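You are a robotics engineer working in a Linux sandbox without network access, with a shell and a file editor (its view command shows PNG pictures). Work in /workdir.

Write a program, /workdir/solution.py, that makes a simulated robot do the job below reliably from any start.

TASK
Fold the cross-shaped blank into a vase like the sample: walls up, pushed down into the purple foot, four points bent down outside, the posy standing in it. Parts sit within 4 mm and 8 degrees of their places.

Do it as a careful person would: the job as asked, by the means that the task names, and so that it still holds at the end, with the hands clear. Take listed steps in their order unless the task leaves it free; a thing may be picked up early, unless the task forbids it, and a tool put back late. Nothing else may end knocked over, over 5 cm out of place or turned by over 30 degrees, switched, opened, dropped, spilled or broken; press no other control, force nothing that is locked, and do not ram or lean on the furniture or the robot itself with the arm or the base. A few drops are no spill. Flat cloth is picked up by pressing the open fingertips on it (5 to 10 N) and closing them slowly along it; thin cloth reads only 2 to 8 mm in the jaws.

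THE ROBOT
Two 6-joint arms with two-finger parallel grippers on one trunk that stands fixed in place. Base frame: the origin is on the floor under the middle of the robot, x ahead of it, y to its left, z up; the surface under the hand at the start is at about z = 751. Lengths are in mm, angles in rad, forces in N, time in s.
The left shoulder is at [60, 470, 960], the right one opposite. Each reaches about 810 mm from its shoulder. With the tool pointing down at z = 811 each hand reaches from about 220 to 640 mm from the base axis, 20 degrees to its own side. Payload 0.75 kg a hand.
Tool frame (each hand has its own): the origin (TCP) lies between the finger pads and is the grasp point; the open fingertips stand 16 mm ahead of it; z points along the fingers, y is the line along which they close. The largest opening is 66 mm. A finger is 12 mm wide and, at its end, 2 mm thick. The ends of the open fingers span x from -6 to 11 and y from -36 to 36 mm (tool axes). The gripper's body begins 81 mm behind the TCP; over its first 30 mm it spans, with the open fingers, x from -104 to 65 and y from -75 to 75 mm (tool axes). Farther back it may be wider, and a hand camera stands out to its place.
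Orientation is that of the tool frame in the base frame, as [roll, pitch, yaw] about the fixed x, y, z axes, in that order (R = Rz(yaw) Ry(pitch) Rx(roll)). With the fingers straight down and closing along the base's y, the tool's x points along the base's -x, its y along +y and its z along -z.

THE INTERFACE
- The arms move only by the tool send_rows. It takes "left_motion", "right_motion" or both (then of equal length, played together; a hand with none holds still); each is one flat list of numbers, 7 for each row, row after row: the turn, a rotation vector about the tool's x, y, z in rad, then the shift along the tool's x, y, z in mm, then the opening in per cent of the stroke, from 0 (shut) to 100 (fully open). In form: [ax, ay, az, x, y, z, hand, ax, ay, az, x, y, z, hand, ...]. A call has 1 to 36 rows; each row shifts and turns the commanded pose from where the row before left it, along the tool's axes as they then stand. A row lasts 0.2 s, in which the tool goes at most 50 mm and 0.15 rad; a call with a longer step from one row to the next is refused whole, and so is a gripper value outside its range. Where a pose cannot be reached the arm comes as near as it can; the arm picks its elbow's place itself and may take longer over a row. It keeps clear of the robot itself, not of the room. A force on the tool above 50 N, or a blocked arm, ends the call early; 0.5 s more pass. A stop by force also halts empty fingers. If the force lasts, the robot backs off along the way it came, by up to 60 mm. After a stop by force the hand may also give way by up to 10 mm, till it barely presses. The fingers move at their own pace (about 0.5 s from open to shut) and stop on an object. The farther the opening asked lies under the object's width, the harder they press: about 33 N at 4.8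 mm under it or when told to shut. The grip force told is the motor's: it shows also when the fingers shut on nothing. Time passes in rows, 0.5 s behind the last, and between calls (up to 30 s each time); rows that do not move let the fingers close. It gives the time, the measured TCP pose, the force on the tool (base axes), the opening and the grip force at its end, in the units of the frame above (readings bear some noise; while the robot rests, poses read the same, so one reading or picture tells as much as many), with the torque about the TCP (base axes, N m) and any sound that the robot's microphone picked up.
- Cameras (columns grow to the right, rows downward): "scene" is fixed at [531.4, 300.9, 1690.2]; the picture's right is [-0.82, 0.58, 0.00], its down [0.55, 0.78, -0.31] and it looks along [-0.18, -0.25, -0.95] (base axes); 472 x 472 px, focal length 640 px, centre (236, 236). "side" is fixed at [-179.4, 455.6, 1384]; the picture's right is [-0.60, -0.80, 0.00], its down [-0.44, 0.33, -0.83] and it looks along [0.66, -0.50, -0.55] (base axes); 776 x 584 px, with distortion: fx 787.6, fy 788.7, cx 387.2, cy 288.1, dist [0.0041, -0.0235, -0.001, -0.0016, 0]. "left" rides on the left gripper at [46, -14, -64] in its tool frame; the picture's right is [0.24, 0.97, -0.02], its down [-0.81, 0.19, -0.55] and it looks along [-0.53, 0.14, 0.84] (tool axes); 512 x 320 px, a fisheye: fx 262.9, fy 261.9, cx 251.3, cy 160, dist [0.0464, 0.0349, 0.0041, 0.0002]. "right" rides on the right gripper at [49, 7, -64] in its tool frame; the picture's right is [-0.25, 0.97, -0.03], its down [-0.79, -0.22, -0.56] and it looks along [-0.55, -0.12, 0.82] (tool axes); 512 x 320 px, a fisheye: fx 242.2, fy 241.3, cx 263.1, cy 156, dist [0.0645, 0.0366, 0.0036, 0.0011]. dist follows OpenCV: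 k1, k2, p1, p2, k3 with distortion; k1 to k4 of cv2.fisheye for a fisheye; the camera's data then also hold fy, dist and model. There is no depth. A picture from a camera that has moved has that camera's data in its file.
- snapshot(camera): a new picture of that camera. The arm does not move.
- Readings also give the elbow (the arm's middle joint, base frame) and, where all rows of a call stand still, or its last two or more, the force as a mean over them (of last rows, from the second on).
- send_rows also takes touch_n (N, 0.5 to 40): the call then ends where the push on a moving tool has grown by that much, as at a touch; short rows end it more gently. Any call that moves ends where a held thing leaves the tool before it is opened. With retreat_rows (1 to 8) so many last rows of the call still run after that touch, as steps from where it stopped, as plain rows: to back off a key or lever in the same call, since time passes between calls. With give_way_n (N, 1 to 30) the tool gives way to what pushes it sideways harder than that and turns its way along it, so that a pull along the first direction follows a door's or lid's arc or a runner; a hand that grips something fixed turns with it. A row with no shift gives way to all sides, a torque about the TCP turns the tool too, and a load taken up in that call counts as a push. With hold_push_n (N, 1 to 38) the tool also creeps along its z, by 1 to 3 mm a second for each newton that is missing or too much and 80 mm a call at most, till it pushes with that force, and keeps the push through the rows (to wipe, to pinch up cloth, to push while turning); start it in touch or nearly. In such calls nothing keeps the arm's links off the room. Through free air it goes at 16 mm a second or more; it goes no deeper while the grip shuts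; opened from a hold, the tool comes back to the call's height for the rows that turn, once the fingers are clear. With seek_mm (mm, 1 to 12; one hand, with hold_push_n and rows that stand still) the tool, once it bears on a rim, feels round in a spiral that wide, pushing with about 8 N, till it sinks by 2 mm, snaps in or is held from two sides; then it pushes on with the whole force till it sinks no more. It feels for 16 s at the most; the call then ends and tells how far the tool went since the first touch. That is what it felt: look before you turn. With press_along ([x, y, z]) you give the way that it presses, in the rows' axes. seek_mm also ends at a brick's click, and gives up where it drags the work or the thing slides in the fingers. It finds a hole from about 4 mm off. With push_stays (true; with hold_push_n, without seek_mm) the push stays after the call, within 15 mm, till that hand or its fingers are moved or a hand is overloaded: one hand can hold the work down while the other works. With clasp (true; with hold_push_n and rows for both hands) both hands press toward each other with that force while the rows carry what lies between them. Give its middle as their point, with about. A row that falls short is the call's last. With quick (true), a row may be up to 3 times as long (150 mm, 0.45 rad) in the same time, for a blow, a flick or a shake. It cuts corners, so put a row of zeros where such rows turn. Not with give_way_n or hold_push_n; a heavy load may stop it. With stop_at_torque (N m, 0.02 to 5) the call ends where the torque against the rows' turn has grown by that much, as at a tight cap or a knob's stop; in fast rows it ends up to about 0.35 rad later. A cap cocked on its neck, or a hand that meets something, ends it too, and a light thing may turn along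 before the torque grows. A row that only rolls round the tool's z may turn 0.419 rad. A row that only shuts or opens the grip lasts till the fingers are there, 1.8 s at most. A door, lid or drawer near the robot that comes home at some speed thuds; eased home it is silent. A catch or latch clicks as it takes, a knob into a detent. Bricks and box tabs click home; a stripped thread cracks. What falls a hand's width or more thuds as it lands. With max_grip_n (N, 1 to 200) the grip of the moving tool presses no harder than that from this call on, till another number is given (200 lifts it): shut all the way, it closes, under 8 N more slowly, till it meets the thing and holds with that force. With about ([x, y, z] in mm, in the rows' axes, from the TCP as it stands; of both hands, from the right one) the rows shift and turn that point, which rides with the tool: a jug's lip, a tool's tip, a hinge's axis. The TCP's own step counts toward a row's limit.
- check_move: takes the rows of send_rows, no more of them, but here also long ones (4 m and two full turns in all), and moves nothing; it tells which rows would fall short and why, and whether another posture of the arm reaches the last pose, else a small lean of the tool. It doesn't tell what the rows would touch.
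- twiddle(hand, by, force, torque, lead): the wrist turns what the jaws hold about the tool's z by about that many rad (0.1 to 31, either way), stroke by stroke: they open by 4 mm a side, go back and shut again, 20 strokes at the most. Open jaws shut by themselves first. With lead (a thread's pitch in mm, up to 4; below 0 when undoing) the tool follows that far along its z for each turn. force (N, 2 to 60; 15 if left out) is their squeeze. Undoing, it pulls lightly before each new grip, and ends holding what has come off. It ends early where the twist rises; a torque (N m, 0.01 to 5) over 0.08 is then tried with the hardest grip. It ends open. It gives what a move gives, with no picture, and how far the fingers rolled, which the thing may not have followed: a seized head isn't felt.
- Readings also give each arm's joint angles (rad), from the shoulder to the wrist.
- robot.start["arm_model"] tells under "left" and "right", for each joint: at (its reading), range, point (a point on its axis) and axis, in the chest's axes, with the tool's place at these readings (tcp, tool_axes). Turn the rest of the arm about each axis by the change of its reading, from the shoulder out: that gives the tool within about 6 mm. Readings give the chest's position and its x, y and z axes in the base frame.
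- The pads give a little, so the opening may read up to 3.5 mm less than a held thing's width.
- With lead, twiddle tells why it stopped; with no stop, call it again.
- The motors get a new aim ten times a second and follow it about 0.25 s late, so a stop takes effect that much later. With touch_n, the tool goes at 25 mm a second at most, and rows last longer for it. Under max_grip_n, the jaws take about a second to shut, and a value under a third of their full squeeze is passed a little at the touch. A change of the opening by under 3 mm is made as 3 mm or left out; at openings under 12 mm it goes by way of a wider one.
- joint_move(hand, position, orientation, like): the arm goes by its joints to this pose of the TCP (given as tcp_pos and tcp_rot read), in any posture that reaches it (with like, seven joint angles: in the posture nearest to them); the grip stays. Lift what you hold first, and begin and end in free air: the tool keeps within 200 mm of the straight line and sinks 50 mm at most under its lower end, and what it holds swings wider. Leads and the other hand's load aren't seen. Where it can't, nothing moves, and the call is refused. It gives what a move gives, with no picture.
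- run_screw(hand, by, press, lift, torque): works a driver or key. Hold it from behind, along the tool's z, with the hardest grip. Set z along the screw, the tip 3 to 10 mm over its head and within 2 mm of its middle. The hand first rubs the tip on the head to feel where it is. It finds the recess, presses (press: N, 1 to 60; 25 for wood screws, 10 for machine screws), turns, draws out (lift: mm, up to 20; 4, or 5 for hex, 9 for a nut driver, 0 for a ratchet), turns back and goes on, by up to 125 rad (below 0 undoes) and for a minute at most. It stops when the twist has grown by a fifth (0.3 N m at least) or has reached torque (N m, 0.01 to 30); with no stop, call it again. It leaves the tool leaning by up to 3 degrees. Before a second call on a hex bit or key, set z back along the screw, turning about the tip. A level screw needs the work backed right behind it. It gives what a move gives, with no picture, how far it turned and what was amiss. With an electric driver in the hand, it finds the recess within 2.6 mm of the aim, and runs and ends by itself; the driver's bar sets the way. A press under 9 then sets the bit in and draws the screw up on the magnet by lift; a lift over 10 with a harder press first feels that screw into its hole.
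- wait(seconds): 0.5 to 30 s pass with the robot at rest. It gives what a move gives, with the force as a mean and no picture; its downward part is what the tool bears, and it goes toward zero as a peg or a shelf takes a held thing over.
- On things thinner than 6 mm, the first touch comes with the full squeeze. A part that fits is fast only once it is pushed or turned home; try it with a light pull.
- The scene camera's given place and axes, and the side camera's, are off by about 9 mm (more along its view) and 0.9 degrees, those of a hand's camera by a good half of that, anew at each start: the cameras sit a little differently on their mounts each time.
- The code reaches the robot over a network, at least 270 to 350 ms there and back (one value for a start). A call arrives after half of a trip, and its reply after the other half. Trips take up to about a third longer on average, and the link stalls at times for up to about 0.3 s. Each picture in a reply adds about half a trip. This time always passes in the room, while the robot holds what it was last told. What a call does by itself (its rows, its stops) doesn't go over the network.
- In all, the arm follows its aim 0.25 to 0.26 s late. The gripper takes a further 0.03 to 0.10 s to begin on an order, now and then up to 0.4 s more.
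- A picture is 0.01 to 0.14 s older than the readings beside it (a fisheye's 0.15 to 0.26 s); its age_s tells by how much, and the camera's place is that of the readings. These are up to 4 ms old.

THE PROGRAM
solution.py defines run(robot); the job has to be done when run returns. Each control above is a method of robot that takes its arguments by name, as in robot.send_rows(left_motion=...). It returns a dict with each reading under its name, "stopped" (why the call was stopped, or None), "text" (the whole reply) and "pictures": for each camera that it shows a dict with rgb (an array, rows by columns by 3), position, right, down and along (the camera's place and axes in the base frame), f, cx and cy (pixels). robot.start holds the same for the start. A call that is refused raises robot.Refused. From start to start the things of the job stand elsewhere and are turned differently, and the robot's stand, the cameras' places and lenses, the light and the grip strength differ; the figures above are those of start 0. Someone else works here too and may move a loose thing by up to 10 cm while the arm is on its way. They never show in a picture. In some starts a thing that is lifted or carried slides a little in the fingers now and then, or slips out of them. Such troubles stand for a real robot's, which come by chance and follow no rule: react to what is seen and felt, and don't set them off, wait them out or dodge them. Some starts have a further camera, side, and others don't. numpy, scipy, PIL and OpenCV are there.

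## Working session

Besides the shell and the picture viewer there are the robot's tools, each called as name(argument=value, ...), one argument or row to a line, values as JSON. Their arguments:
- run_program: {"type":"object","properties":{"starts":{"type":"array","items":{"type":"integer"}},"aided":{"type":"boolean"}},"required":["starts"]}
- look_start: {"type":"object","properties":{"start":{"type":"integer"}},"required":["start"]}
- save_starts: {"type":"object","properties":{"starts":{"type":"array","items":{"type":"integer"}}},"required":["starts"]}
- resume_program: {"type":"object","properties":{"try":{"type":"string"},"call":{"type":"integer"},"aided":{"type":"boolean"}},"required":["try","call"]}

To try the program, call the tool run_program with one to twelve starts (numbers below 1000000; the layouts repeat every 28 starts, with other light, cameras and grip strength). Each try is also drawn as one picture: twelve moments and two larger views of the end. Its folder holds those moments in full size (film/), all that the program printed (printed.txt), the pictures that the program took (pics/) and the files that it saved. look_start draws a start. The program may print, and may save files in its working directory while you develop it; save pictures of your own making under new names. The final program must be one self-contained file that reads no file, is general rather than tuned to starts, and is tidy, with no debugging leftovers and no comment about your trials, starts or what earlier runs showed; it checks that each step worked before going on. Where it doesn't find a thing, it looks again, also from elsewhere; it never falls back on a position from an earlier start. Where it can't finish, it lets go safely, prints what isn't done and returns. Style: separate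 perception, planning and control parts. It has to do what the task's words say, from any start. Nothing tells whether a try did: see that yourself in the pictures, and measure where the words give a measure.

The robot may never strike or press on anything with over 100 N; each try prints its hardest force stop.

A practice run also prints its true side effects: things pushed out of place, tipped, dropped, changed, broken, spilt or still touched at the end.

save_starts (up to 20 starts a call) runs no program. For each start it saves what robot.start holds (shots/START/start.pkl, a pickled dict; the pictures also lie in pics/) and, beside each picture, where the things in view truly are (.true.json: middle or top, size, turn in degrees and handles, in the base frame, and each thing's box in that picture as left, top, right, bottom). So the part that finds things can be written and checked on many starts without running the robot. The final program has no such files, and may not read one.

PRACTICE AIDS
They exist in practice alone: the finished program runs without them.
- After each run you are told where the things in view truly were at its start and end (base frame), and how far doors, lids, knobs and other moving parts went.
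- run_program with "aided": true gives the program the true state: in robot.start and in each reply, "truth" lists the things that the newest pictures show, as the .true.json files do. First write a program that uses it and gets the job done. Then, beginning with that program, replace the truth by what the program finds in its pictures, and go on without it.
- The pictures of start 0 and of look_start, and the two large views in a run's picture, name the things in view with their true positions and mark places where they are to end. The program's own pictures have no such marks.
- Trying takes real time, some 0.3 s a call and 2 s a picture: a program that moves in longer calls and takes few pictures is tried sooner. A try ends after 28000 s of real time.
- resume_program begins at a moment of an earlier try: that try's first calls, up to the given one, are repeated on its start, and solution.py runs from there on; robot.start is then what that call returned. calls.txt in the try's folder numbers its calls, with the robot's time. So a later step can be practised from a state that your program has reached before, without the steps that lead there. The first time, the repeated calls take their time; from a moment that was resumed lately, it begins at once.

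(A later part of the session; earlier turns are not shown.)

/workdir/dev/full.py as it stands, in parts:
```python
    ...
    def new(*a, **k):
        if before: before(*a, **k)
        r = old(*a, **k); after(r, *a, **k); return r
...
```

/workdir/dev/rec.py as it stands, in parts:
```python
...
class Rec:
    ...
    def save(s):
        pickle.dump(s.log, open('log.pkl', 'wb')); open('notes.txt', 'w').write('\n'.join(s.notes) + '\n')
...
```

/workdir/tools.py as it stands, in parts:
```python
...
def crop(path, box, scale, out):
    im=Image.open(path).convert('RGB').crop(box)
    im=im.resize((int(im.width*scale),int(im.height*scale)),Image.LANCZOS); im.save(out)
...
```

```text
truly, parts that move: blossom vase blank back wall turns from 90 (shut) to 0 (open) degrees: -0.1 at the start, -0.5 to 104.8 on the way, 90 at the end; blossom vase blank back point turns from -122 (shut) to 0 (open) degrees: -0 at the start, -178 to -0 on the way, -107.3 at the end; blossom vase blank left wall turns from 90 (shut) to 0 (open) degrees: -0.2 at the start, -0.7 to 101.7 on the way, 88.7 at the end; blossom vase blank right wall turns from 90 (shut) to 0 (open) degrees: -0.2 at the start, -0.5 to 102.1 on the way, 88.5 at the end; blossom vase blank left point turns from -122 (shut) to 0 (open) degrees: -0 at the start, -178 to -0 on the way, -107.3 at the end; blossom vase blank front wall turns from 90 (shut) to 0 (open) degrees: -0.1 at the start, -0.1 to 102.5 on the way, 87.3 at the end; blossom vase blank right point turns from -122 (shut) to 0 (open) degrees: -0 at the start, -178 to -0 on the way, -107.4 at the end; blossom vase blank front point turns from -122 (shut) to 0 (open) degrees: -0 at the start, -178 to -0 on the way, -107.4 at the end
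The vase is finished.

start 882001: the program ran to its end; ended at 938 s after 381 calls; force stops 0; side effects: none; picture: runs/053_start882001/film.png
truly, at the start (base frame, mm): purple vase foot middle [478.0, -87.0, 766.0], turned -172.0 degrees; blossom vase blank middle [351.0, 160.0, 779.0], turned -86.0 degrees; paper posy middle [330.0, -130.0, 834.0], turned -37.0 degrees; sample vase middle [429.0, -229.0, 846.0], turned -87.0 degrees; blossom vase blank front wall middle [288.0, 156.0, 779.0], turned to -0.1 degrees (shut 90.0, open 0.0); blossom vase blank front point middle [240.0, 152.0, 779.0], turned to -0.0 degrees (shut -122.0, open 0.0); blossom vase blank right wall middle [356.0, 98.0, 779.0], turned to -0.2 degrees (shut 90.0, open 0.0); blossom vase blank right point middle [359.0, 50.0, 779.0], turned to -0.0 degrees (shut -122.0, open 0.0); blossom vase blank left wall middle [347.0, 223.0, 779.0], turned to -0.2 degrees (shut 90.0, open 0.0); blossom vase blank back wall middle [414.0, 165.0, 779.0], turned to -0.1 degrees (shut 90.0, open 0.0); folding board middle [364.0, 12.0, 759.0], turned -87.0 degrees; blossom vase blank left point middle [343.0, 271.0, 779.0], turned to -0.0 degrees (shut -122.0, open 0.0); blossom vase blank back point middle [462.0, 169.0, 779.0], turned to -0.0 degrees (shut -122.0, open 0.0); lilac blossom paper middle [651.0, -71.0, 742.0], its own corners [[685.0, 4.0, 741.0], [688.0, -146.0, 741.0], [688.0, -146.0, 741.0], [685.0, 4.0, 741.0]], 51% lying open; bone folder middle [652.0, -345.0, 743.0], turned 30.0 degrees; crumpled green paper ball middle [548.0, 215.0, 753.0], turned -39.0 degrees
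truly, at the end (base frame, mm): purple vase foot middle [305.0, -7.0, 767.0], turned -164.0 degrees; blossom vase blank middle [305.0, -7.0, 753.0], turned 16.0 degrees; paper posy middle [300.0, -7.0, 840.0], turned -72.0 degrees; sample vase middle [430.0, -229.0, 846.0], turned -87.0 degrees; wooden plaque middle [522.0, -633.0, 742.0], turned -37.0 degrees; wooden plaque middle [570.0, -490.0, 742.0], turned -72.0 degrees; red origami paper middle [584.0, 387.0, 741.0], its own corners [[502.0, 455.0, 741.0], [516.0, 305.0, 744.0], [666.0, 319.0, 741.0], [651.0, 469.0, 744.0]], 100% lying open
truly, parts that move: blossom vase blank front wall turns from 90 (shut) to 0 (open) degrees: -0.1 at the start, -0.4 to 102 on the way, 87.9 at the end; blossom vase blank front point turns from -122 (shut) to 0 (open) degrees: -0 at the start, -178 to -0 on the way, -107.4 at the end; blossom vase blank right wall turns from 90 (shut) to 0 (open) degrees: -0.2 at the start, -0.9 to 106.1 on the way, 87.9 at the end; blossom vase blank right point turns from -122 (shut) to 0 (open) degrees: -0 at the start, -178 to -0 on the way, -107.4 at the end; blossom vase blank left wall turns from 90 (shut) to 0 (open) degrees: -0.2 at the start, -0.9 to 107.9 on the way, 89.3 at the end; blossom vase blank back wall turns from 90 (shut) to 0 (open) degrees: -0.1 at the start, -0.9 to 108.2 on the way, 89.4 at the end; blossom vase blank left point turns from -122 (shut) to 0 (open) degrees: -0 at the start, -178 to -0 on the way, -107.4 at the end; blossom vase blank back point turns from -122 (shut) to 0 (open) degrees: -0 at the start, -178 to -0 on the way, -107.4 at the end
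The vase is finished.

start 910021: the program ran to its end; ended at 951 s after 412 calls; force stops 0; side effects: none; picture: runs/053_start910021/film.png
truly, at the start (base frame, mm): purple vase foot middle [479.0, -75.0, 783.0], turned -132.0 degrees; blossom vase blank middle [390.0, 102.0, 795.0], turned -73.0 degrees; paper posy middle [485.0, 32.0, 851.0], turned 112.0 degrees; blossom vase blank left wall middle [372.0, 162.0, 795.0], turned to -0.2 degrees (shut 90.0, open 0.0); blossom vase blank left point middle [359.0, 208.0, 795.0], turned to -0.0 degrees (shut -122.0, open 0.0); sample vase middle [473.0, -289.0, 862.0], turned -86.0 degrees; blossom vase blank front wall middle [330.0, 84.0, 795.0], turned to -0.1 degrees (shut 90.0, open 0.0); blossom vase blank front point middle [284.0, 70.0, 795.0], turned to -0.0 degrees (shut -122.0, open 0.0); blossom vase blank right point middle [422.0, -4.0, 795.0], turned to -0.0 degrees (shut -122.0, open 0.0); folding board middle [405.0, -48.0, 776.0], turned -86.0 degrees; blossom vase blank back wall middle [451.0, 120.0, 795.0], turned to -0.1 degrees (shut 90.0, open 0.0); blossom vase blank right wall middle [409.0, 42.0, 795.0], turned to -0.2 degrees (shut 90.0, open 0.0); blossom vase blank back point middle [497.0, 134.0, 795.0], turned to -0.0 degrees (shut -122.0, open 0.0); crumpled green paper ball middle [529.0, 328.0, 770.0], turned -123.0 degrees; lilac blossom paper middle [659.0, -21.0, 758.0], its own corners [[689.0, 57.0, 757.0], [701.0, -93.0, 757.0], [701.0, -93.0, 757.0], [689.0, 57.0, 757.0]], 51% lying open; bone folder middle [656.0, -340.0, 760.0], turned 24.0 degrees
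truly, at the end (base frame, mm): purple vase foot middle [401.0, -83.0, 783.0], turned -117.0 degrees; blossom vase blank middle [402.0, -83.0, 769.0], turned 153.0 degrees; paper posy middle [407.0, -86.0, 856.0], turned 65.0 degrees; sample vase middle [473.0, -289.0, 862.0], turned -86.0 degrees; crumpled green paper ball middle [529.0, 328.0, 770.0], turned -123.0 degrees; red origami paper middle [566.0, 433.0, 757.0], its own corners [[481.0, 496.0, 757.0], [504.0, 348.0, 760.0], [652.0, 370.0, 757.0], [629.0, 518.0, 760.0]], 100% lying open; blossom vase blank back point middle [384.0, -118.0, 840.0], turned to -107.4 degrees (shut -122.0, open 0.0); green origami paper middle [555.0, 638.0, 757.0], its own corners [[481.0, 713.0, 760.0], [479.0, 563.0, 757.0], [629.0, 562.0, 761.0], [630.0, 712.0, 757.0]], 100% lying open
truly, parts that move: blossom vase blank left wall turns from 90 (shut) to 0 (open) degrees: -0.2 at the start, -0.2 to 108.7 on the way, 89.7 at the end; blossom vase blank left point turns from -122 (shut) to 0 (open) degrees: -0 at the start, -178 to -0 on the way, -107.5 at the end; blossom vase blank front wall turns from 90 (shut) to 0 (open) degrees: -0.1 at the start, -0.5 to 102.1 on the way, 89.5 at the end; blossom vase blank front point turns from -122 (shut) to 0 (open) degrees: -0 at the start, -178 to -0 on the way, -107.4 at the end; blossom vase blank right point turns from -122 (shut) to 0 (open) degrees: -0 at the start, -178 to -0 on the way, -107.5 at the end; blossom vase blank back wall turns from 90 (shut) to 0 (open) degrees: -0.1 at the start, -0.2 to 105.7 on the way, 87.8 at the end; blossom vase blank right wall turns from 90 (shut) to 0 (open) degrees: -0.2 at the start, -0.6 to 104.2 on the way, 87.6 at the end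; blossom vase blank back point turns from -122 (shut) to 0 (open) degrees: -0 at the start, -178 to -0 on the way, -107.4 at the end
The vase is finished.

start 938016: the program ran to its end; ended at 951 s after 380 calls; force stops 0; side effects: none; picture: runs/053_start938016/film.png
truly, at the start (base frame, mm): purple vase foot middle [398.0, -156.0, 780.0], turned -13.0 degrees; blossom vase blank middle [348.0, 3.0, 792.0], turned -99.0 degrees; paper posy middle [277.0, -101.0, 847.0], turned 79.0 degrees; blossom vase blank left wall middle [358.0, 65.0, 792.0], turned to -0.2 degrees (shut 90.0, open 0.0); blossom vase blank front wall middle [286.0, 13.0, 792.0], turned to -0.1 degrees (shut 90.0, open 0.0); blossom vase blank back wall middle [410.0, -7.0, 792.0], turned to -0.1 degrees (shut 90.0, open 0.0); blossom vase blank right wall middle [338.0, -59.0, 792.0], turned to -0.2 degrees (shut 90.0, open 0.0); blossom vase blank left point middle [366.0, 113.0, 792.0], turned to -0.0 degrees (shut -122.0, open 0.0); blossom vase blank front point middle [238.0, 21.0, 792.0], turned to -0.0 degrees (shut -122.0, open 0.0); blossom vase blank back point middle [458.0, -15.0, 792.0], turned to -0.0 degrees (shut -122.0, open 0.0); blossom vase blank right point middle [330.0, -107.0, 792.0], turned to -0.0 degrees (shut -122.0, open 0.0); folding board middle [324.0, -145.0, 772.0], turned -98.0 degrees; crumpled green paper ball middle [522.0, 70.0, 767.0], turned -49.0 degrees; sample vase middle [339.0, -395.0, 859.0], turned -98.0 degrees; cotton swab middle [621.0, -56.0, 793.0], turned -112.0 degrees; cotton swab middle [626.0, -49.0, 794.0], turned 1.0 degrees
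truly, at the end (base frame, mm): purple vase foot middle [383.0, -181.0, 780.0], turned -3.0 degrees; blossom vase blank middle [383.0, -182.0, 766.0], turned 177.0 degrees; paper posy middle [390.0, -181.0, 853.0], turned 87.0 degrees; sample vase middle [339.0, -395.0, 859.0], turned -98.0 degrees; blossom vase blank back point middle [381.0, -219.0, 837.0], turned to -107.4 degrees (shut -122.0, open 0.0); blossom vase blank right point middle [343.0, -179.0, 837.0], turned to -107.5 degrees (shut -122.0, open 0.0); wooden plaque middle [431.0, -621.0, 755.0], turned -72.0 degrees; blossom vase blank back wall middle [381.0, -208.0, 803.0], turned to 89.7 degrees (shut 90.0, open 0.0); blossom vase blank left point middle [421.0, -184.0, 837.0], turned to -107.5 degrees (shut -122.0, open 0.0); blossom vase blank right wall middle [356.0, -180.0, 803.0], turned to 88.1 degrees (shut 90.0, open 0.0); bone folder middle [550.0, -459.0, 757.0], turned -44.0 degrees; blossom vase blank left wall middle [409.0, -183.0, 803.0], turned to 89.1 degrees (shut 90.0, open 0.0); blossom vase blank front point middle [385.0, -141.0, 837.0], turned to -107.4 degrees (shut -122.0, open 0.0); blossom vase blank front wall middle [385.0, -154.0, 803.0], turned to 87.6 degrees (shut 90.0, open 0.0); eraser middle [569.0, -627.0, 759.0], turned -58.0 degrees; wooden plaque middle [428.0, -753.0, 755.0], turned -121.0 degrees
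truly, parts that move: blossom vase blank left wall turns from 90 (shut) to 0 (open) degrees: -0.2 at the start, -0.6 to 100.3 on the way, 89.1 at the end; blossom vase blank front wall turns from 90 (shut) to 0 (open) degrees: -0.1 at the start, -0.5 to 103.4 on the way, 87.6 at the end; blossom vase blank back wall turns from 90 (shut) to 0 (open) degrees: -0.1 at the start, -0.1 to 102.2 on the way, 89.7 at the end; blossom vase blank right wall turns from 90 (shut) to 0 (open) degrees: -0.2 at the start, -0.8 to 101.6 on the way, 88.1 at the end; blossom vase blank left point turns from -122 (shut) to 0 (open) degrees: -0 at the start, -178 to -0 on the way, -107.5 at the end; blossom vase blank front point turns from -122 (shut) to 0 (open) degrees: -0 at the start, -178 to 0.1 on the way, -107.4 at the end; blossom vase blank back point turns from -122 (shut) to 0 (open) degrees: -0 at the start, -178 to -0 on the way, -107.4 at the end; blossom vase blank right point turns from -122 (shut) to 0 (open) degrees: -0 at the start, -178 to 0.4 on the way, -107.5 at the end
The vase is finished.

start 966020: the program ran to its end; ended at 1261 s after 485 calls; force stops 0; side effects: none; picture: runs/053_start966020/film.png
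truly, at the start (base frame, mm): purple vase foot middle [445.0, 176.0, 781.0], turned -159.0 degrees; blossom vase blank middle [341.0, 290.0, 793.0], turned -69.0 degrees; paper posy middle [331.0, -18.0, 849.0], turned -62.0 degrees; sample vase middle [433.0, -98.0, 860.0], turned -84.0 degrees; blossom vase blank right point middle [380.0, 187.0, 793.0], turned to -0.0 degrees (shut -122.0, open 0.0); folding board middle [355.0, 140.0, 774.0], turned -84.0 degrees; blossom vase blank left wall middle [319.0, 349.0, 793.0], turned to -0.2 degrees (shut 90.0, open 0.0); blossom vase blank right wall middle [363.0, 231.0, 793.0], turned to -0.2 degrees (shut 90.0, open 0.0); blossom vase blank left point middle [301.0, 394.0, 793.0], turned to -0.0 degrees (shut -122.0, open 0.0); blossom vase blank front wall middle [282.0, 268.0, 793.0], turned to -0.1 degrees (shut 90.0, open 0.0); blossom vase blank front point middle [237.0, 251.0, 793.0], turned to -0.0 degrees (shut -122.0, open 0.0); blossom vase blank back wall middle [400.0, 313.0, 793.0], turned to -0.1 degrees (shut 90.0, open 0.0); blossom vase blank back point middle [445.0, 330.0, 793.0], turned to -0.0 degrees (shut -122.0, open 0.0); lilac blossom paper middle [629.0, 113.0, 756.0], its own corners [[657.0, 191.0, 755.0], [673.0, 42.0, 755.0], [673.0, 42.0, 755.0], [657.0, 191.0, 755.0]], 51% lying open; crumpled green paper ball middle [488.0, 444.0, 767.0], turned -34.0 degrees; bone folder middle [600.0, -205.0, 758.0], turned 31.0 degrees
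truly, at the end (base frame, mm): purple vase foot middle [424.0, 116.0, 781.0], turned -168.0 degrees; paper posy middle [419.0, 116.0, 854.0], turned -84.0 degrees; crumpled green paper ball middle [488.0, 444.0, 767.0], turned -34.0 degrees; red origami paper middle [526.0, 565.0, 755.0], its own corners [[439.0, 626.0, 755.0], [465.0, 478.0, 758.0], [613.0, 504.0, 755.0], [587.0, 651.0, 758.0]], 100% lying open; blossom vase blank back point middle [416.0, 155.0, 838.0], turned to -107.3 degrees (shut -122.0, open 0.0); wooden plaque middle [528.0, -333.0, 757.0], turned -41.0 degrees; wooden plaque middle [584.0, -512.0, 757.0], turned -46.0 degrees; blossom vase blank left point middle [386.0, 108.0, 838.0], turned to -107.3 degrees (shut -122.0, open 0.0); blossom vase blank back wall middle [418.0, 143.0, 804.0], turned to 87.7 degrees (shut 90.0, open 0.0); blossom vase blank right point middle [462.0, 123.0, 838.0], turned to -107.6 degrees (shut -122.0, open 0.0)
truly, parts that move: blossom vase blank right point turns from -122 (shut) to 0 (open) degrees: -0 at the start, -178 to -0 on the way, -107.6 at the end; blossom vase blank left wall turns from 90 (shut) to 0 (open) degrees: -0.2 at the start, -0.2 to 108.1 on the way, 88.6 at the end; blossom vase blank right wall turns from 90 (shut) to 0 (open) degrees: -0.2 at the start, -0.4 to 104 on the way, 88.7 at the end; blossom vase blank left point turns from -122 (shut) to 0 (open) degrees: -0 at the start, -178 to -0 on the way, -107.3 at the end; blossom vase blank front wall turns from 90 (shut) to 0 (open) degrees: -0.1 at the start, -0.5 to 105.2 on the way, 89.5 at the end; blossom vase blank front point turns from -122 (shut) to 0 (open) degrees: -0 at the start, -178 to -0 on the way, -107.3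 at the end; blossom vase blank back wall turns from 90 (shut) to 0 (open) degrees: -0.1 at the start, -0.1 to 106.5 on the way, 87.7 at the end; blossom vase blank back point turns from -122 (shut) to 0 (open) degrees: -0 at the start, -178 to 0.2 on the way, -107.3 at the end
The vase is finished.

start 994010: the program ran to its end; ended at 866 s after 356 calls; force stops 0; side effects: none; picture: runs/053_start994010/film.png
truly, at the start (base frame, mm): purple vase foot middle [424.0, -162.0, 774.0], turned 30.0 degrees; blossom vase blank middle [373.0, 22.0, 786.0], turned -73.0 degrees; paper posy middle [297.0, -202.0, 842.0], turned -12.0 degrees; blossom vase blank front wall middle [312.0, 4.0, 786.0], turned to -0.1 degrees (shut 90.0, open 0.0); blossom vase blank right wall middle [391.0, -38.0, 786.0], turned to -0.1 degrees (shut 90.0, open 0.0); blossom vase blank left wall middle [354.0, 83.0, 786.0], turned to -0.2 degrees (shut 90.0, open 0.0); blossom vase blank back wall middle [433.0, 41.0, 786.0], turned to -0.1 degrees (shut 90.0, open 0.0); blossom vase blank front point middle [266.0, -10.0, 786.0], turned to -0.0 degrees (shut -122.0, open 0.0); blossom vase blank right point middle [405.0, -84.0, 786.0], turned to -0.0 degrees (shut -122.0, open 0.0); blossom vase blank left point middle [340.0, 129.0, 786.0], turned to -0.0 degrees (shut -122.0, open 0.0); blossom vase blank back point middle [479.0, 55.0, 786.0], turned to -0.0 degrees (shut -122.0, open 0.0); folding board middle [365.0, -130.0, 767.0], turned -94.0 degrees; sample vase middle [400.0, -378.0, 853.0], turned -94.0 degrees; crumpled green paper ball middle [554.0, 162.0, 760.0], turned -100.0 degrees; bone folder middle [585.0, -446.0, 750.0], turned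 -9.0 degrees; wooden plaque middle [486.0, -593.0, 750.0], turned -74.0 degrees
truly, at the end (base frame, mm): purple vase foot middle [424.0, -163.0, 774.0], turned 30.0 degrees; blossom vase blank middle [424.0, -163.0, 760.0], turned -150.0 degrees; paper posy middle [428.0, -168.0, 847.0], turned 38.0 degrees; sample vase middle [400.0, -377.0, 853.0], turned -94.0 degrees; blossom vase blank right point middle [391.0, -182.0, 831.0], turned to -107.5 degrees (shut -122.0, open 0.0); blossom vase blank back point middle [444.0, -197.0, 831.0], turned to -107.4 degrees (shut -122.0, open 0.0); wooden plaque middle [486.0, -593.0, 750.0], turned -74.0 degrees; blossom vase blank right wall middle [401.0, -176.0, 797.0], turned to 88.9 degrees (shut 90.0, open 0.0); blossom vase blank back wall middle [438.0, -187.0, 797.0], turned to 88.1 degrees (shut 90.0, open 0.0); bone folder middle [585.0, -446.0, 750.0], turned -9.0 degrees; blossom vase blank front point middle [405.0, -130.0, 831.0], turned to -107.4 degrees (shut -122.0, open 0.0); blossom vase blank left point middle [458.0, -143.0, 831.0], turned to -107.5 degrees (shut -122.0, open 0.0); wooden plaque middle [431.0, -740.0, 750.0], turned -97.0 degrees
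truly, parts that move: blossom vase blank front wall turns from 90 (shut) to 0 (open) degrees: -0.1 at the start, -1 to 108.8 on the way, 89.2 at the end; blossom vase blank right wall turns from 90 (shut) to 0 (open) degrees: -0.1 at the start, -1.1 to 106.7 on the way, 88.9 at the end; blossom vase blank left wall turns from 90 (shut) to 0 (open) degrees: -0.2 at the start, -0.4 to 106.8 on the way, 88.4 at the end; blossom vase blank back wall turns from 90 (shut) to 0 (open) degrees: -0.1 at the start, -1 to 103 on the way, 88.1 at the end; blossom vase blank front point turns from -122 (shut) to 0 (open) degrees: -0 at the start, -178 to -0 on the way, -107.4 at the end; blossom vase blank right point turns from -122 (shut) to 0 (open) degrees: -0 at the start, -178 to -0 on the way, -107.5 at the end; blossom vase blank left point turns from -122 (shut) to 0 (open) degrees: -0 at the start, -178 to -0 on the way, -107.5 at the end; blossom vase blank back point turns from -122 (shut) to 0 (open) degrees: -0 at the start, -178 to -0 on the way, -107.4 at the end
The vase is finished.

start 896011: the program ran to its end; ended at 941 s after 401 calls; force stops 0; side effects: none; picture: runs/053_start896011/film.png
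truly, at the start (base frame, mm): purple vase foot middle [320.0, -106.0, 767.0], turned 174.0 degrees; blossom vase blank middle [373.0, 81.0, 779.0], turned 68.0 degrees; paper posy middle [466.0, -74.0, 835.0], turned 123.0 degrees; sample vase middle [437.0, -306.0, 846.0], turned -88.0 degrees; blossom vase blank left wall middle [349.0, 23.0, 779.0], turned to -0.2 degrees (shut 90.0, open 0.0); blossom vase blank back wall middle [314.0, 105.0, 779.0], turned to -0.1 degrees (shut 90.0, open 0.0); blossom vase blank left point middle [330.0, -21.0, 779.0], turned to -0.0 degrees (shut -122.0, open 0.0); blossom vase blank front wall middle [431.0, 58.0, 779.0], turned to -0.1 degrees (shut 90.0, open 0.0); blossom vase blank back point middle [270.0, 124.0, 779.0], turned to -0.0 degrees (shut -122.0, open 0.0); blossom vase blank right wall middle [397.0, 140.0, 779.0], turned to -0.1 degrees (shut 90.0, open 0.0); blossom vase blank front point middle [475.0, 39.0, 779.0], turned to -0.0 degrees (shut -122.0, open 0.0); blossom vase blank right point middle [415.0, 184.0, 779.0], turned to -0.0 degrees (shut -122.0, open 0.0); folding board middle [377.0, -63.0, 760.0], turned -88.0 degrees; bone folder middle [577.0, -342.0, 744.0], turned 146.0 degrees; crumpled green paper ball middle [537.0, 203.0, 753.0], turned -77.0 degrees; eraser middle [626.0, -446.0, 746.0], turned -57.0 degrees
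truly, at the end (base frame, mm): purple vase foot middle [319.0, -97.0, 767.0], turned 174.0 degrees; blossom vase blank middle [319.0, -97.0, 753.0], turned -6.0 degrees; paper posy middle [326.0, -99.0, 840.0], turned 87.0 degrees; sample vase middle [437.0, -306.0, 846.0], turned -88.0 degrees; blossom vase blank front point middle [315.0, -135.0, 824.0], turned to -107.4 degrees (shut -122.0, open 0.0); wooden plaque middle [575.0, -529.0, 743.0], turned -93.0 degrees; blossom vase blank front wall middle [316.0, -123.0, 790.0], turned to 89.3 degrees (shut 90.0, open 0.0); blossom vase blank right point middle [357.0, -101.0, 824.0], turned to -107.5 degrees (shut -122.0, open 0.0); blossom vase blank left point middle [280.0, -93.0, 824.0], turned to -107.5 degrees (shut -122.0, open 0.0)
truly, parts that move: blossom vase blank left wall turns from 90 (shut) to 0 (open) degrees: -0.2 at the start, -2 to 100.4 on the way, 88.5 at the end; blossom vase blank back wall turns from 90 (shut) to 0 (open) degrees: -0.1 at the start, -1.5 to 100.2 on the way, 87.9 at the end; blossom vase blank left point turns from -122 (shut) to 0 (open) degrees: -0 at the start, -178 to -0 on the way, -107.5 at the end; blossom vase blank front wall turns from 90 (shut) to 0 (open) degrees: -0.1 at the start, -0.9 to 101.4 on the way, 89.3 at the end; blossom vase blank back point turns from -122 (shut) to 0 (open) degrees: -0 at the start, -178 to 0.7 on the way, -107.4 at the end; blossom vase blank right wall turns from 90 (shut) to 0 (open) degrees: -0.1 at the start, -0.5 to 100.7 on the way, 88.7 at the end; blossom vase blank front point turns from -122 (shut) to 0 (open) degrees: -0 at the start, -178 to -0 on the way, -107.4 at the end; blossom vase blank right point turns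 from -122 (shut) to 0 (open) degrees: -0 at the start, -178 to -0 on the way, -107.5 at the end
The vase is finished.

start 924007: the program ran to its end; ended at 859 s after 351 calls; force stops 0; side effects: none; picture: runs/053_start924007/film.png
truly, at the start (base frame, mm): purple vase foot middle [408.0, -130.0, 778.0], turned -58.0 degrees; blossom vase blank middle [366.0, 89.0, 790.0], turned -112.0 degrees; paper posy middle [280.0, -266.0, 846.0], turned -86.0 degrees; sample vase middle [387.0, -311.0, 857.0], turned -95.0 degrees; blossom vase blank right wall middle [343.0, 30.0, 790.0], turned to -0.2 degrees (shut 90.0, open 0.0); blossom vase blank right point middle [325.0, -14.0, 790.0], turned to -0.0 degrees (shut -122.0, open 0.0); blossom vase blank front wall middle [308.0, 112.0, 790.0], turned to -0.1 degrees (shut 90.0, open 0.0); blossom vase blank front point middle [263.0, 130.0, 790.0], turned to -0.0 degrees (shut -122.0, open 0.0); blossom vase blank back wall middle [425.0, 66.0, 790.0], turned to -0.1 degrees (shut 90.0, open 0.0); blossom vase blank left wall middle [389.0, 148.0, 790.0], turned to -0.2 degrees (shut 90.0, open 0.0); folding board middle [355.0, -63.0, 771.0], turned -95.0 degrees; blossom vase blank back point middle [469.0, 48.0, 790.0], turned to -0.0 degrees (shut -122.0, open 0.0); blossom vase blank left point middle [407.0, 192.0, 790.0], turned to -0.0 degrees (shut -122.0, open 0.0); bone folder middle [573.0, -401.0, 755.0], turned -50.0 degrees; wooden plaque middle [476.0, -545.0, 754.0], turned -130.0 degrees; crumpled green paper ball middle [568.0, 113.0, 764.0], turned -112.0 degrees
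truly, at the end (base frame, mm): purple vase foot middle [408.0, -130.0, 778.0], turned -60.0 degrees; blossom vase blank middle [408.0, -130.0, 764.0], turned 30.0 degrees; paper posy middle [404.0, -132.0, 851.0], turned -58.0 degrees; sample vase middle [387.0, -311.0, 857.0], turned -95.0 degrees; wooden plaque middle [476.0, -545.0, 754.0], turned -130.0 degrees; wooden plaque middle [412.0, -688.0, 754.0], turned -127.0 degrees; blossom vase blank left point middle [374.0, -150.0, 835.0], turned to -107.5 degrees (shut -122.0, open 0.0); blossom vase blank front point middle [428.0, -164.0, 835.0], turned to -107.4 degrees (shut -122.0, open 0.0); bone folder middle [573.0, -401.0, 755.0], turned -50.0 degrees; blossom vase blank left wall middle [385.0, -143.0, 801.0], turned to 88.5 degrees (shut 90.0, open 0.0); blossom vase blank front wall middle [422.0, -153.0, 801.0], turned to 88.2 degrees (shut 90.0, open 0.0)
truly, parts that move: blossom vase blank right wall turns from 90 (shut) to 0 (open) degrees: -0.2 at the start, -0.7 to 101.7 on the way, 88.7 at the end; blossom vase blank right point turns from -122 (shut) to 0 (open) degrees: -0 at the start, -178 to -0 on the way, -107.5 at the end; blossom vase blank front wall turns from 90 (shut) to 0 (open) degrees: -0.1 at the start, -0.1 to 100.6 on the way, 88.2 at the end; blossom vase blank front point turns from -122 (shut) to 0 (open) degrees: -0 at the start, -178 to -0 on the way, -107.4 at the end; blossom vase blank back wall turns from 90 (shut) to 0 (open) degrees: -0.1 at the start, -1.2 to 106 on the way, 89 at the end; blossom vase blank left wall turns from 90 (shut) to 0 (open) degrees: -0.2 at the start, -1.7 to 101.4 on the way, 88.5 at the end; blossom vase blank back point turns from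 -122 (shut) to 0 (open) degrees: -0 at the start, -178 to 0.5 on the way, -107.4 at the end; blossom vase blank left point turns from -122 (shut) to 0 (open) degrees: -0 at the start, -178 to -0 on the way, -107.5 at the end
The vase is finished.

start 952025: the program ran to its end; ended at 888 s after 344 calls; force stops 0; side effects: none; picture: runs/053_start952025/film.png
truly, at the start (base frame, mm): purple vase foot middle [432.0, -32.0, 771.0], turned -98.0 degrees; blossom vase blank middle [377.0, 153.0, 783.0], turned -67.0 degrees; paper posy middle [367.0, -152.0, 838.0], turned -155.0 degrees; sample vase middle [458.0, -239.0, 850.0], turned -85.0 degrees; blossom vase blank front wall middle [319.0, 128.0, 783.0], turned to -0.1 degrees (shut 90.0, open 0.0); blossom vase blank front point middle [275.0, 109.0, 783.0], turned to -0.0 degrees (shut -122.0, open 0.0); blossom vase blank left wall middle [352.0, 211.0, 783.0], turned to -0.2 degrees (shut 90.0, open 0.0); blossom vase blank right wall middle [402.0, 95.0, 783.0], turned to -0.2 degrees (shut 90.0, open 0.0); blossom vase blank back wall middle [435.0, 178.0, 783.0], turned to -0.1 degrees (shut 90.0, open 0.0); blossom vase blank left point middle [333.0, 255.0, 782.0], turned to -0.0 degrees (shut -122.0, open 0.0); blossom vase blank right point middle [421.0, 51.0, 782.0], turned to -0.0 degrees (shut -122.0, open 0.0); blossom vase blank back point middle [479.0, 197.0, 783.0], turned to -0.0 degrees (shut -122.0, open 0.0); folding board middle [387.0, 1.0, 763.0], turned -85.0 degrees; bone folder middle [632.0, -311.0, 747.0], turned -178.0 degrees; cotton swab middle [627.0, 160.0, 781.0], turned -139.0 degrees; crumpled green paper ball middle [564.0, 275.0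, 758.0], turned -87.0 degrees
truly, at the end (base frame, mm): purple vase foot middle [325.0, -4.0, 771.0], turned -81.0 degrees; blossom vase blank middle [325.0, -4.0, 757.0], turned -171.0 degrees; paper posy middle [324.0, 3.0, 843.0], turned -173.0 degrees; sample vase middle [458.0, -239.0, 850.0], turned -85.0 degrees; wooden plaque middle [568.0, -507.0, 746.0], turned -135.0 degrees; red origami paper middle [551.0, 419.0, 744.0], its own corners [[464.0, 480.0, 744.0], [491.0, 332.0, 748.0], [638.0, 358.0, 744.0], [612.0, 506.0, 748.0]], 100% lying open
truly, parts that move: blossom vase blank front wall turns from 90 (shut) to 0 (open) degrees: -0.1 at the start, -0.9 to 105.4 on the way, 89.2 at the end; blossom vase blank front point turns from -122 (shut) to 0 (open) degrees: -0 at the start, -178 to -0 on the way, -107.4 at the end; blossom vase blank left wall turns from 90 (shut) to 0 (open) degrees: -0.2 at the start, -0.2 to 105.3 on the way, 88.1 at the end; blossom vase blank right wall turns from 90 (shut) to 0 (open) degrees: -0.2 at the start, -0.7 to 105.8 on the way, 89.2 at the end; blossom vase blank back wall turns from 90 (shut) to 0 (open) degrees: -0.1 at the start, -0.1 to 104.6 on the way, 88.1 at the end; blossom vase blank left point turns from -122 (shut) to 0 (open) degrees: -0 at the start, -178 to -0 on the way, -107.5 at the end; blossom vase blank right point turns from -122 (shut) to 0 (open) degrees: -0 at the start, -178 to -0 on the way, -107.5 at the end; blossom vase blank back point turns from -122 (shut) to 0 (open) degrees: -0 at the start, -178 to -0 on the way, -107.4 at the end
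The vase is finished.
```

```bash
cd /workdir && cat v1.py; python v1.py 053; grep -c . runs/053_start966020/calls.txt; grep wait runs/053_start966020/calls.txt | tr '\n' ';'; echo; grep wait runs/053_start924007/calls.txt | tr '\n' ';'; ls runs/053_start966020/pics | wc -l
```

```text
import glob,sys
from PIL import Image
rows=[]
for s in sys.argv[2:]:
    P=sorted(glob.glob(f'runs/{sys.argv[1]}_start{s}/pics/*.png'))
    hand=[p for p in P if 'left' in p or 'right' in p][-2:]
    rows.append([Image.open(p).convert('RGB') for p in hand])
S=Image.new('RGB',(1024,320*len(rows)))
for i,r in enumerate(rows):
    for j,im in enumerate(r): S.paste(im,(512*j,320*i))
S.save('v/end.png')
485
100 260.6 s wait;122 318.6 s wait;144 376.0 s wait;168 435.0 s wait;257 628.2 s wait;275 684.8 s wait;296 759.2 s wait;316 821.9 s wait;335 880.2 s wait;356 940.8 s wait;377 1001.2 s wait;396 1059.3 s wait;418 1121.4 s wait;440 1183.0 s wait;
54 165.0 s wait;77 220.3 s wait;99 275.1 s wait;122 331.9 s wait;244 579.3 s wait;267 648.0 s wait;285 705.0 s wait;305 767.4 s wait;342Traceback (most recent call last):
    fh = fp.fileno()
         ^^^^^^^^^
AttributeError: '_idat' object has no attribute 'fileno'

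During handling of the above exception, another exception occurred:

Traceback (most recent call last):
  File "/workdir/v1.py", line 11, in <module>
    S.save('v/end.png')
    ~~~~~~^^^^^^^^^^^^^
ValueError: cannot write empty image
```

```bash
cd /workdir && cat > v2.py <<'EOF'
import glob,sys
from PIL import Image,ImageDraw
R=sorted(glob.glob(f'runs/{sys.argv[1]}_start*'))
S=Image.new('RGB',(512*3,320*((len(R)+2)//3)))
for i,r in enumerate(R):
    p=[p for p in sorted(glob.glob(r+'/pics/*.png')) if 'left' in p or 'right' in p][-1]
    im=Image.open(p).convert('RGB');ImageDraw.Draw(im).text((4,4),r[-6:],fill='red');S.paste(im,(512*(i%3),320*(i//3)))
S.save('v/end.png')
EOF
python v2.py 053; ls runs/053_start966020/pics/*.png | sed 's/.*\///;s/.png//' | tail -90 | tr '\n' ' '
```

```text
236_side 243_left 244_scene 245_side 265_left 267_left 271_left 273_left 274_scene 275_side 279_left 280_scene 281_side 291_left 293_left 294_scene 295_side 297_left 298_scene 299_side 310_left 312_left 313_scene 314_side 317_left 318_scene 319_side 332_left 334_left 335_scene 336_side 338_left 339_scene 340_side 353_left 355_left 356_scene 357_side 360_left 361_scene 362_side 373_left 375_left 376_scene 377_side 379_left 380_scene 381_side 395_left 397_left 398_scene 399_side 402_left 403_scene 404_side 416_left 419_left 420_scene 421_side 423_left 424_scene 425_side 436_left 438_left 439_scene 440_side 443_left 444_scene 445_side 458_left 460_left 461_scene 462_side 465_left 466_scene 467_side 480_left 482_left 483_scene 484_side 488_left 489_scene 490_side 495_left 496_scene 497_side 516_left 518_left 519_scene 520_side 
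```

View /workdir/v/end.png

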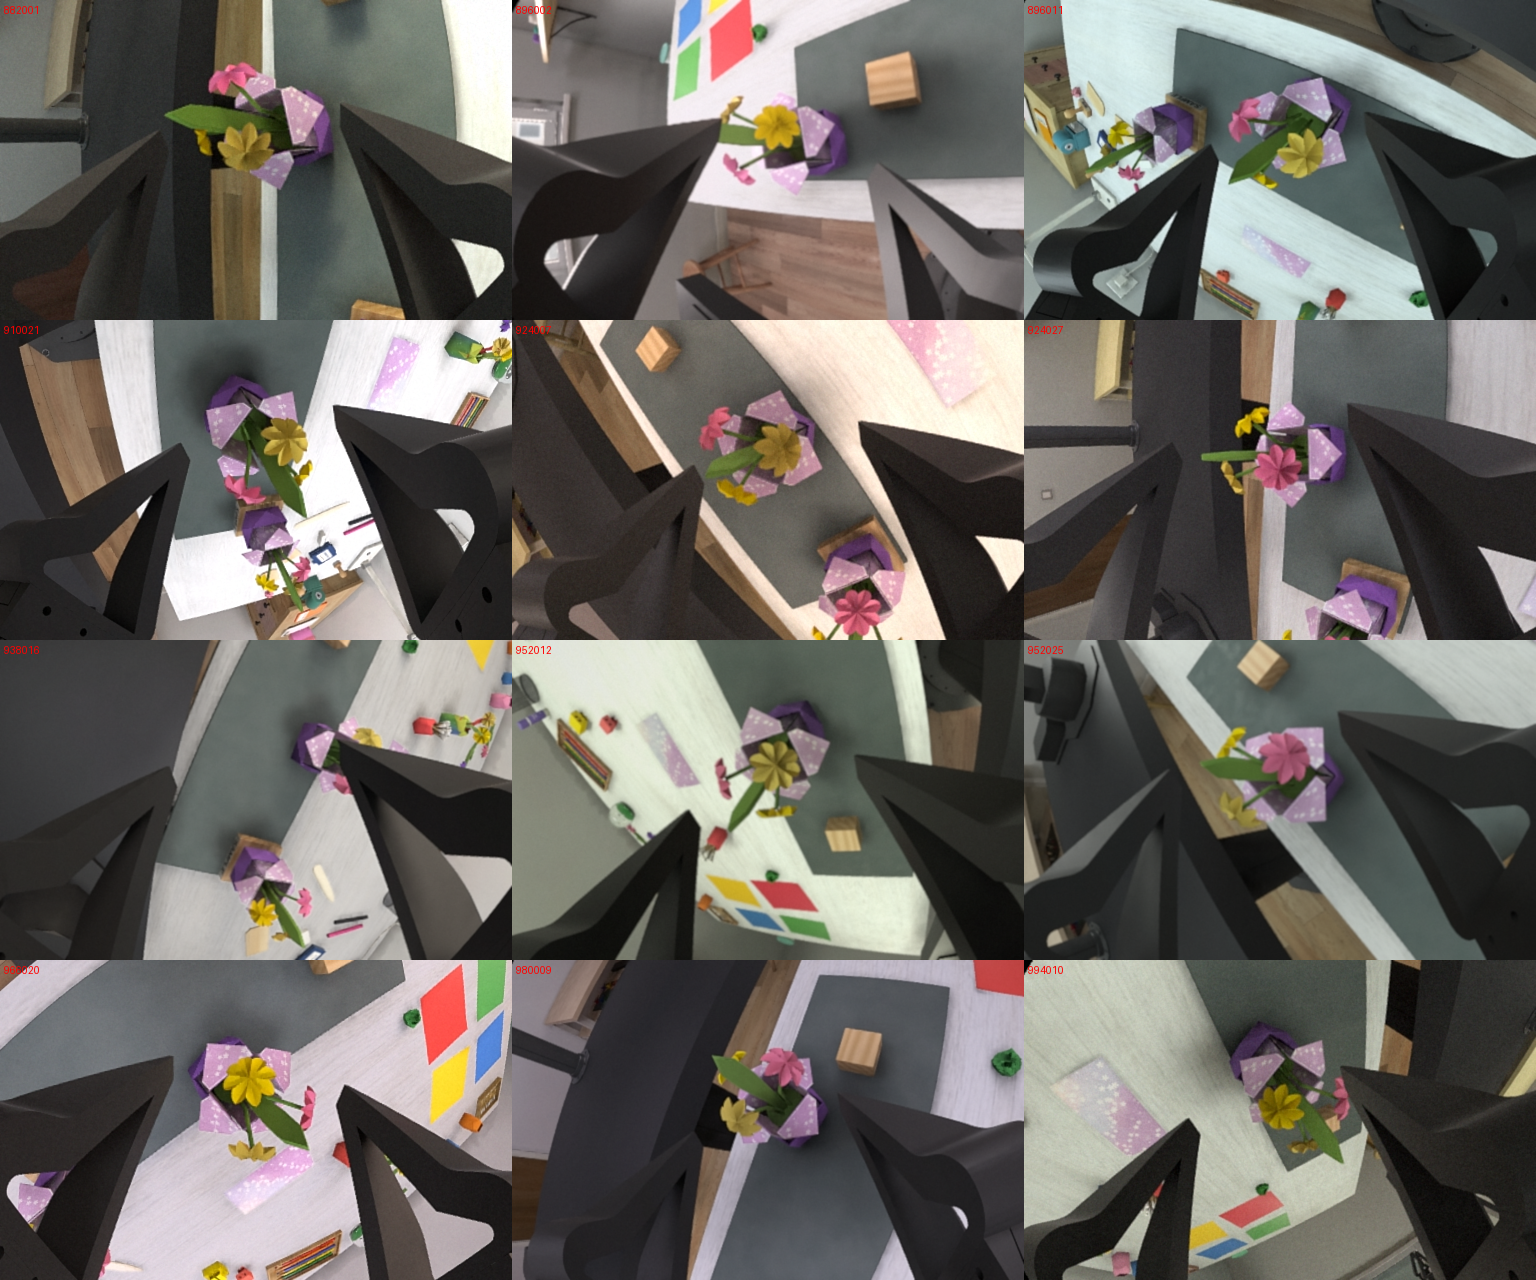

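```bash
cd /workdir && python - <<'EOF'
from PIL import Image,ImageDraw
N=[291,293,310,312,332,334,353,355,373,375,395,397,416,419,436,438,458,460,480,482]
S=Image.new('RGB',(300*6,240*4))
for i,n in enumerate(N):
    im=Image.open(f'runs/053_start966020/pics/{n}_left.png').convert('RGB').crop((150,30,350,190)).resize((300,240),Image.BICUBIC);ImageDraw.Draw(im).text((4,4),str(n),fill='red');S.paste(im,(300*(i%6),240*(i//6)))
S.save('v/a.png')
EOF
sed -n '/^class Fitting/,/^class Scene/p' src/35_find.py; python build.py dev/full.py
```

```text
class Fitting:
    """The result of fitting a thing's outline to views, within some spread of a guessed pose."""

    GROUNDED = (30, 30, 0.15, 15 * DEG, 0.15 * DEG, 0.15 * DEG)
    CENTRED = (0.25, 0.25, 5, 0.5 * DEG, 1 * DEG, 1 * DEG)

    def __init__(self, thing, views, guess, hinges=(), spread=None):
        self.thing = thing
        before = [unknown.value.copy() for unknown in thing.unknowns]
        thing.put(guess)
        thing.where.spread[:] = spread or thing.SPREAD
        free = thing.unknowns + [view.play for view in views]
        for unknown in free:
            unknown.value[:] = unknown.prior
        pairs = [(view, thing) for view in views]
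        if len(hinges):
            fit(pairs, [thing.where], (10, 5))
            for hinge in hinges:
                self.scan(views, hinge)
        outlines = fit(pairs, free)
        self.values = [unknown.value.copy() for unknown in thing.unknowns]
        self.support = support(outlines)
        position, rot = self.pose = thing.pose()
        self.score = self.support * likeness(probes(thing, views), position[None], rot)[0]
        thing.restore(before)

    def scan(self, views, hinge):
        """Set a hinge to the angle at which the card best covers its colour; in doubt, near the expected one."""
        def cover(angle):
            card.bend(hinge, angle)
            return sum(signs[card.silhouette(view)].sum() for view, signs in zip(views, evidence))

        card, evidence = self.thing, [view.evidence("card") for view in views]
        angles, expected = np.arange(0, 100 if hinge < 4 else 130, 4) * DEG, card.bends.value[hinge]
        card.bend(hinge, max(angles, key=lambda angle: cover(angle) - 35 * abs(angle - expected)))


class Scene:
```

View /workdir/v/a.png

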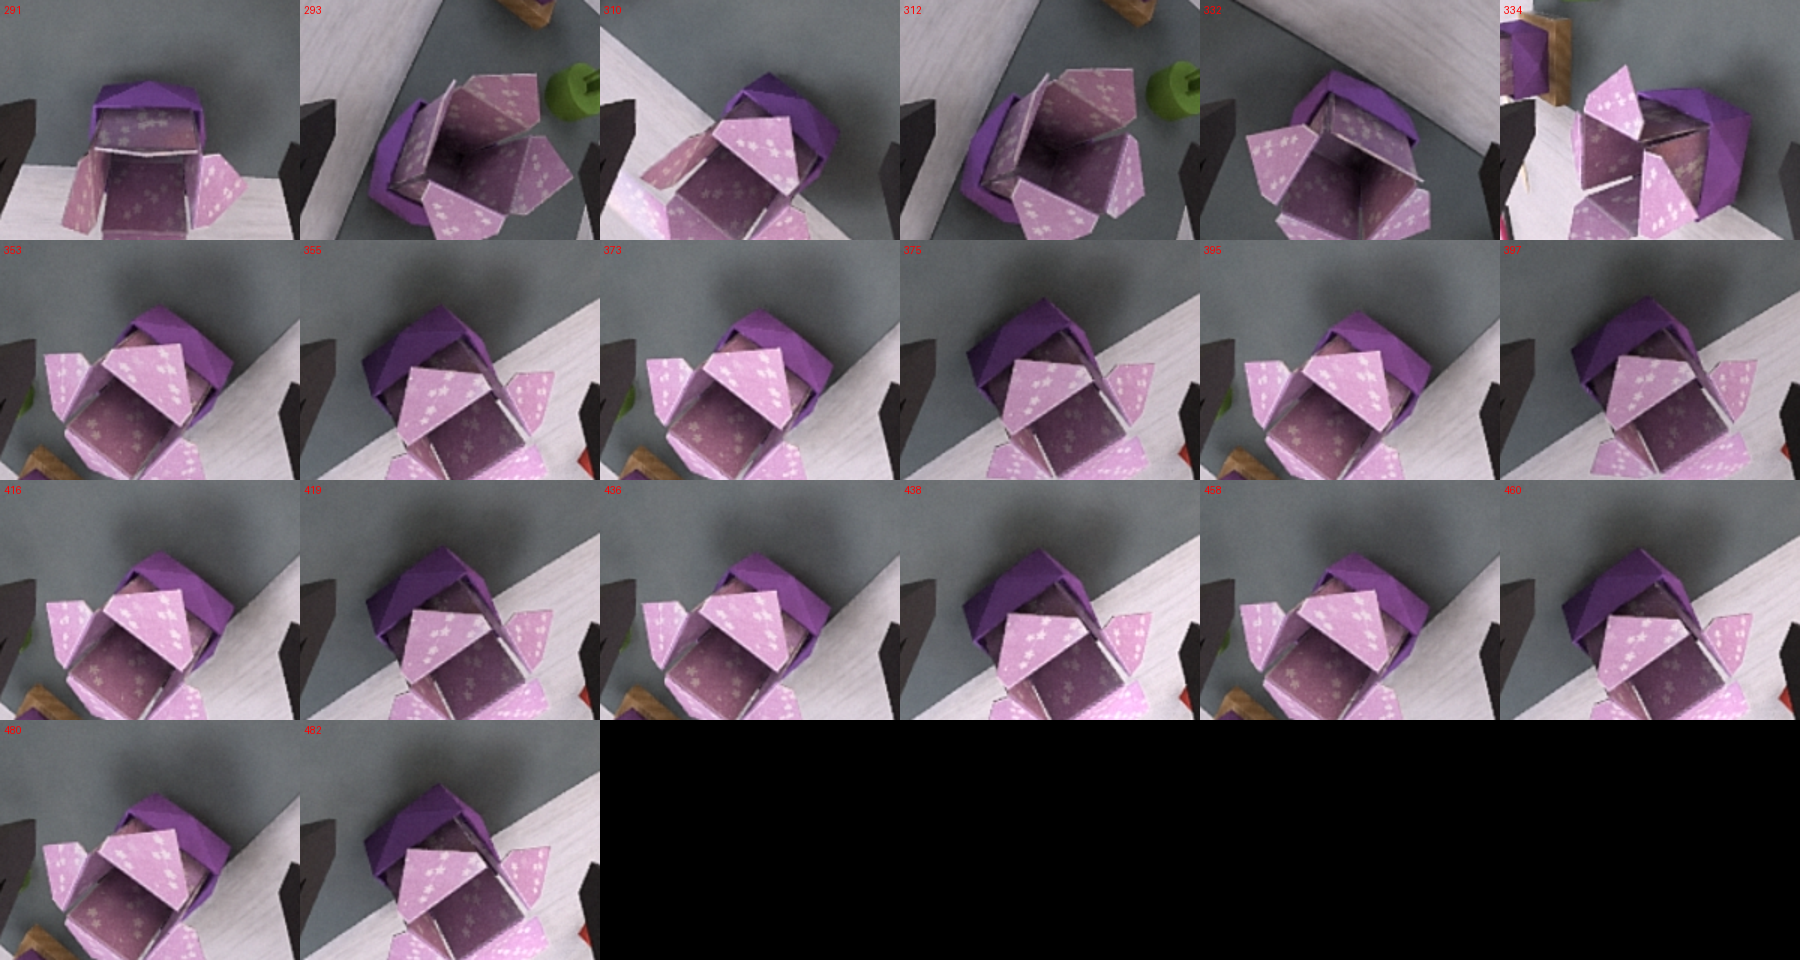

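run_program(
  starts=[966020],
  aided=true,
)

```text
start 966020: the program ran to its end; ended at 1343 s after 525 calls; force stops 0; side effects: none; picture: runs/054_start966020/film.png
truly, at the start (base frame, mm): purple vase foot middle [445.0, 176.0, 781.0], turned -159.0 degrees; blossom vase blank middle [341.0, 290.0, 793.0], turned -69.0 degrees; paper posy middle [331.0, -18.0, 849.0], turned -62.0 degrees; sample vase middle [433.0, -98.0, 860.0], turned -84.0 degrees; blossom vase blank right point middle [380.0, 187.0, 793.0], turned to -0.0 degrees (shut -122.0, open 0.0); folding board middle [355.0, 140.0, 774.0], turned -84.0 degrees; blossom vase blank left wall middle [319.0, 349.0, 793.0], turned to -0.2 degrees (shut 90.0, open 0.0); blossom vase blank right wall middle [363.0, 231.0, 793.0], turned to -0.2 degrees (shut 90.0, open 0.0); blossom vase blank left point middle [301.0, 394.0, 793.0], turned to -0.0 degrees (shut -122.0, open 0.0); blossom vase blank front wall middle [282.0, 268.0, 793.0], turned to -0.1 degrees (shut 90.0, open 0.0); blossom vase blank front point middle [237.0, 251.0, 793.0], turned to -0.0 degrees (shut -122.0, open 0.0); blossom vase blank back wall middle [400.0, 313.0, 793.0], turned to -0.1 degrees (shut 90.0, open 0.0); blossom vase blank back point middle [445.0, 330.0, 793.0], turned to -0.0 degrees (shut -122.0, open 0.0); lilac blossom paper middle [629.0, 113.0, 756.0], its own corners [[657.0, 191.0, 755.0], [673.0, 42.0, 755.0], [673.0, 42.0, 755.0], [657.0, 191.0, 755.0]], 51% lying open; crumpled green paper ball middle [488.0, 444.0, 767.0], turned -34.0 degrees; bone folder middle [600.0, -205.0, 758.0], turned 31.0 degrees
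truly, at the end (base frame, mm): purple vase foot middle [424.0, 115.0, 781.0], turned -169.0 degrees; paper posy middle [420.0, 111.0, 854.0], turned -73.0 degrees; crumpled green paper ball middle [488.0, 444.0, 767.0], turned -34.0 degrees; red origami paper middle [526.0, 565.0, 755.0], its own corners [[439.0, 626.0, 755.0], [465.0, 478.0, 758.0], [613.0, 504.0, 755.0], [587.0, 651.0, 758.0]], 100% lying open; blossom vase blank back point middle [416.0, 153.0, 838.0], turned to -107.3 degrees (shut -122.0, open 0.0); wooden plaque middle [528.0, -333.0, 757.0], turned -41.0 degrees; wooden plaque middle [584.0, -512.0, 757.0], turned -46.0 degrees; blossom vase blank left point middle [386.0, 107.0, 838.0], turned to -107.3 degrees (shut -122.0, open 0.0); blossom vase blank back wall middle [419.0, 141.0, 804.0], turned to 88.3 degrees (shut 90.0, open 0.0); blossom vase blank right point middle [462.0, 122.0, 838.0], turned to -107.6 degrees (shut -122.0, open 0.0)
truly, parts that move: blossom vase blank right point turns from -122 (shut) to 0 (open) degrees: -0 at the start, -178 to -0 on the way, -107.6 at the end; blossom vase blank left wall turns from 90 (shut) to 0 (open) degrees: -0.2 at the start, -0.7 to 104.1 on the way, 88.7 at the end; blossom vase blank right wall turns from 90 (shut) to 0 (open) degrees: -0.2 at the start, -0.2 to 105 on the way, 88.5 at the end; blossom vase blank left point turns from -122 (shut) to 0 (open) degrees: -0 at the start, -178 to -0 on the way, -107.3 at the end; blossom vase blank front wall turns from 90 (shut) to 0 (open) degrees: -0.1 at the start, -0.4 to 105.3 on the way, 89 at the end; blossom vase blank front point turns from -122 (shut) to 0 (open) degrees: -0 at the start, -178 to -0 on the way, -107.3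 at the end; blossom vase blank back wall turns from 90 (shut) to 0 (open) degrees: -0.1 at the start, -0.1 to 106.6 on the way, 88.3 at the end; blossom vase blank back point turns from -122 (shut) to 0 (open) degrees: -0 at the start, -178 to -0 on the way, -107.3 at the end
Setback: something was moved.
The vase is finished.
```

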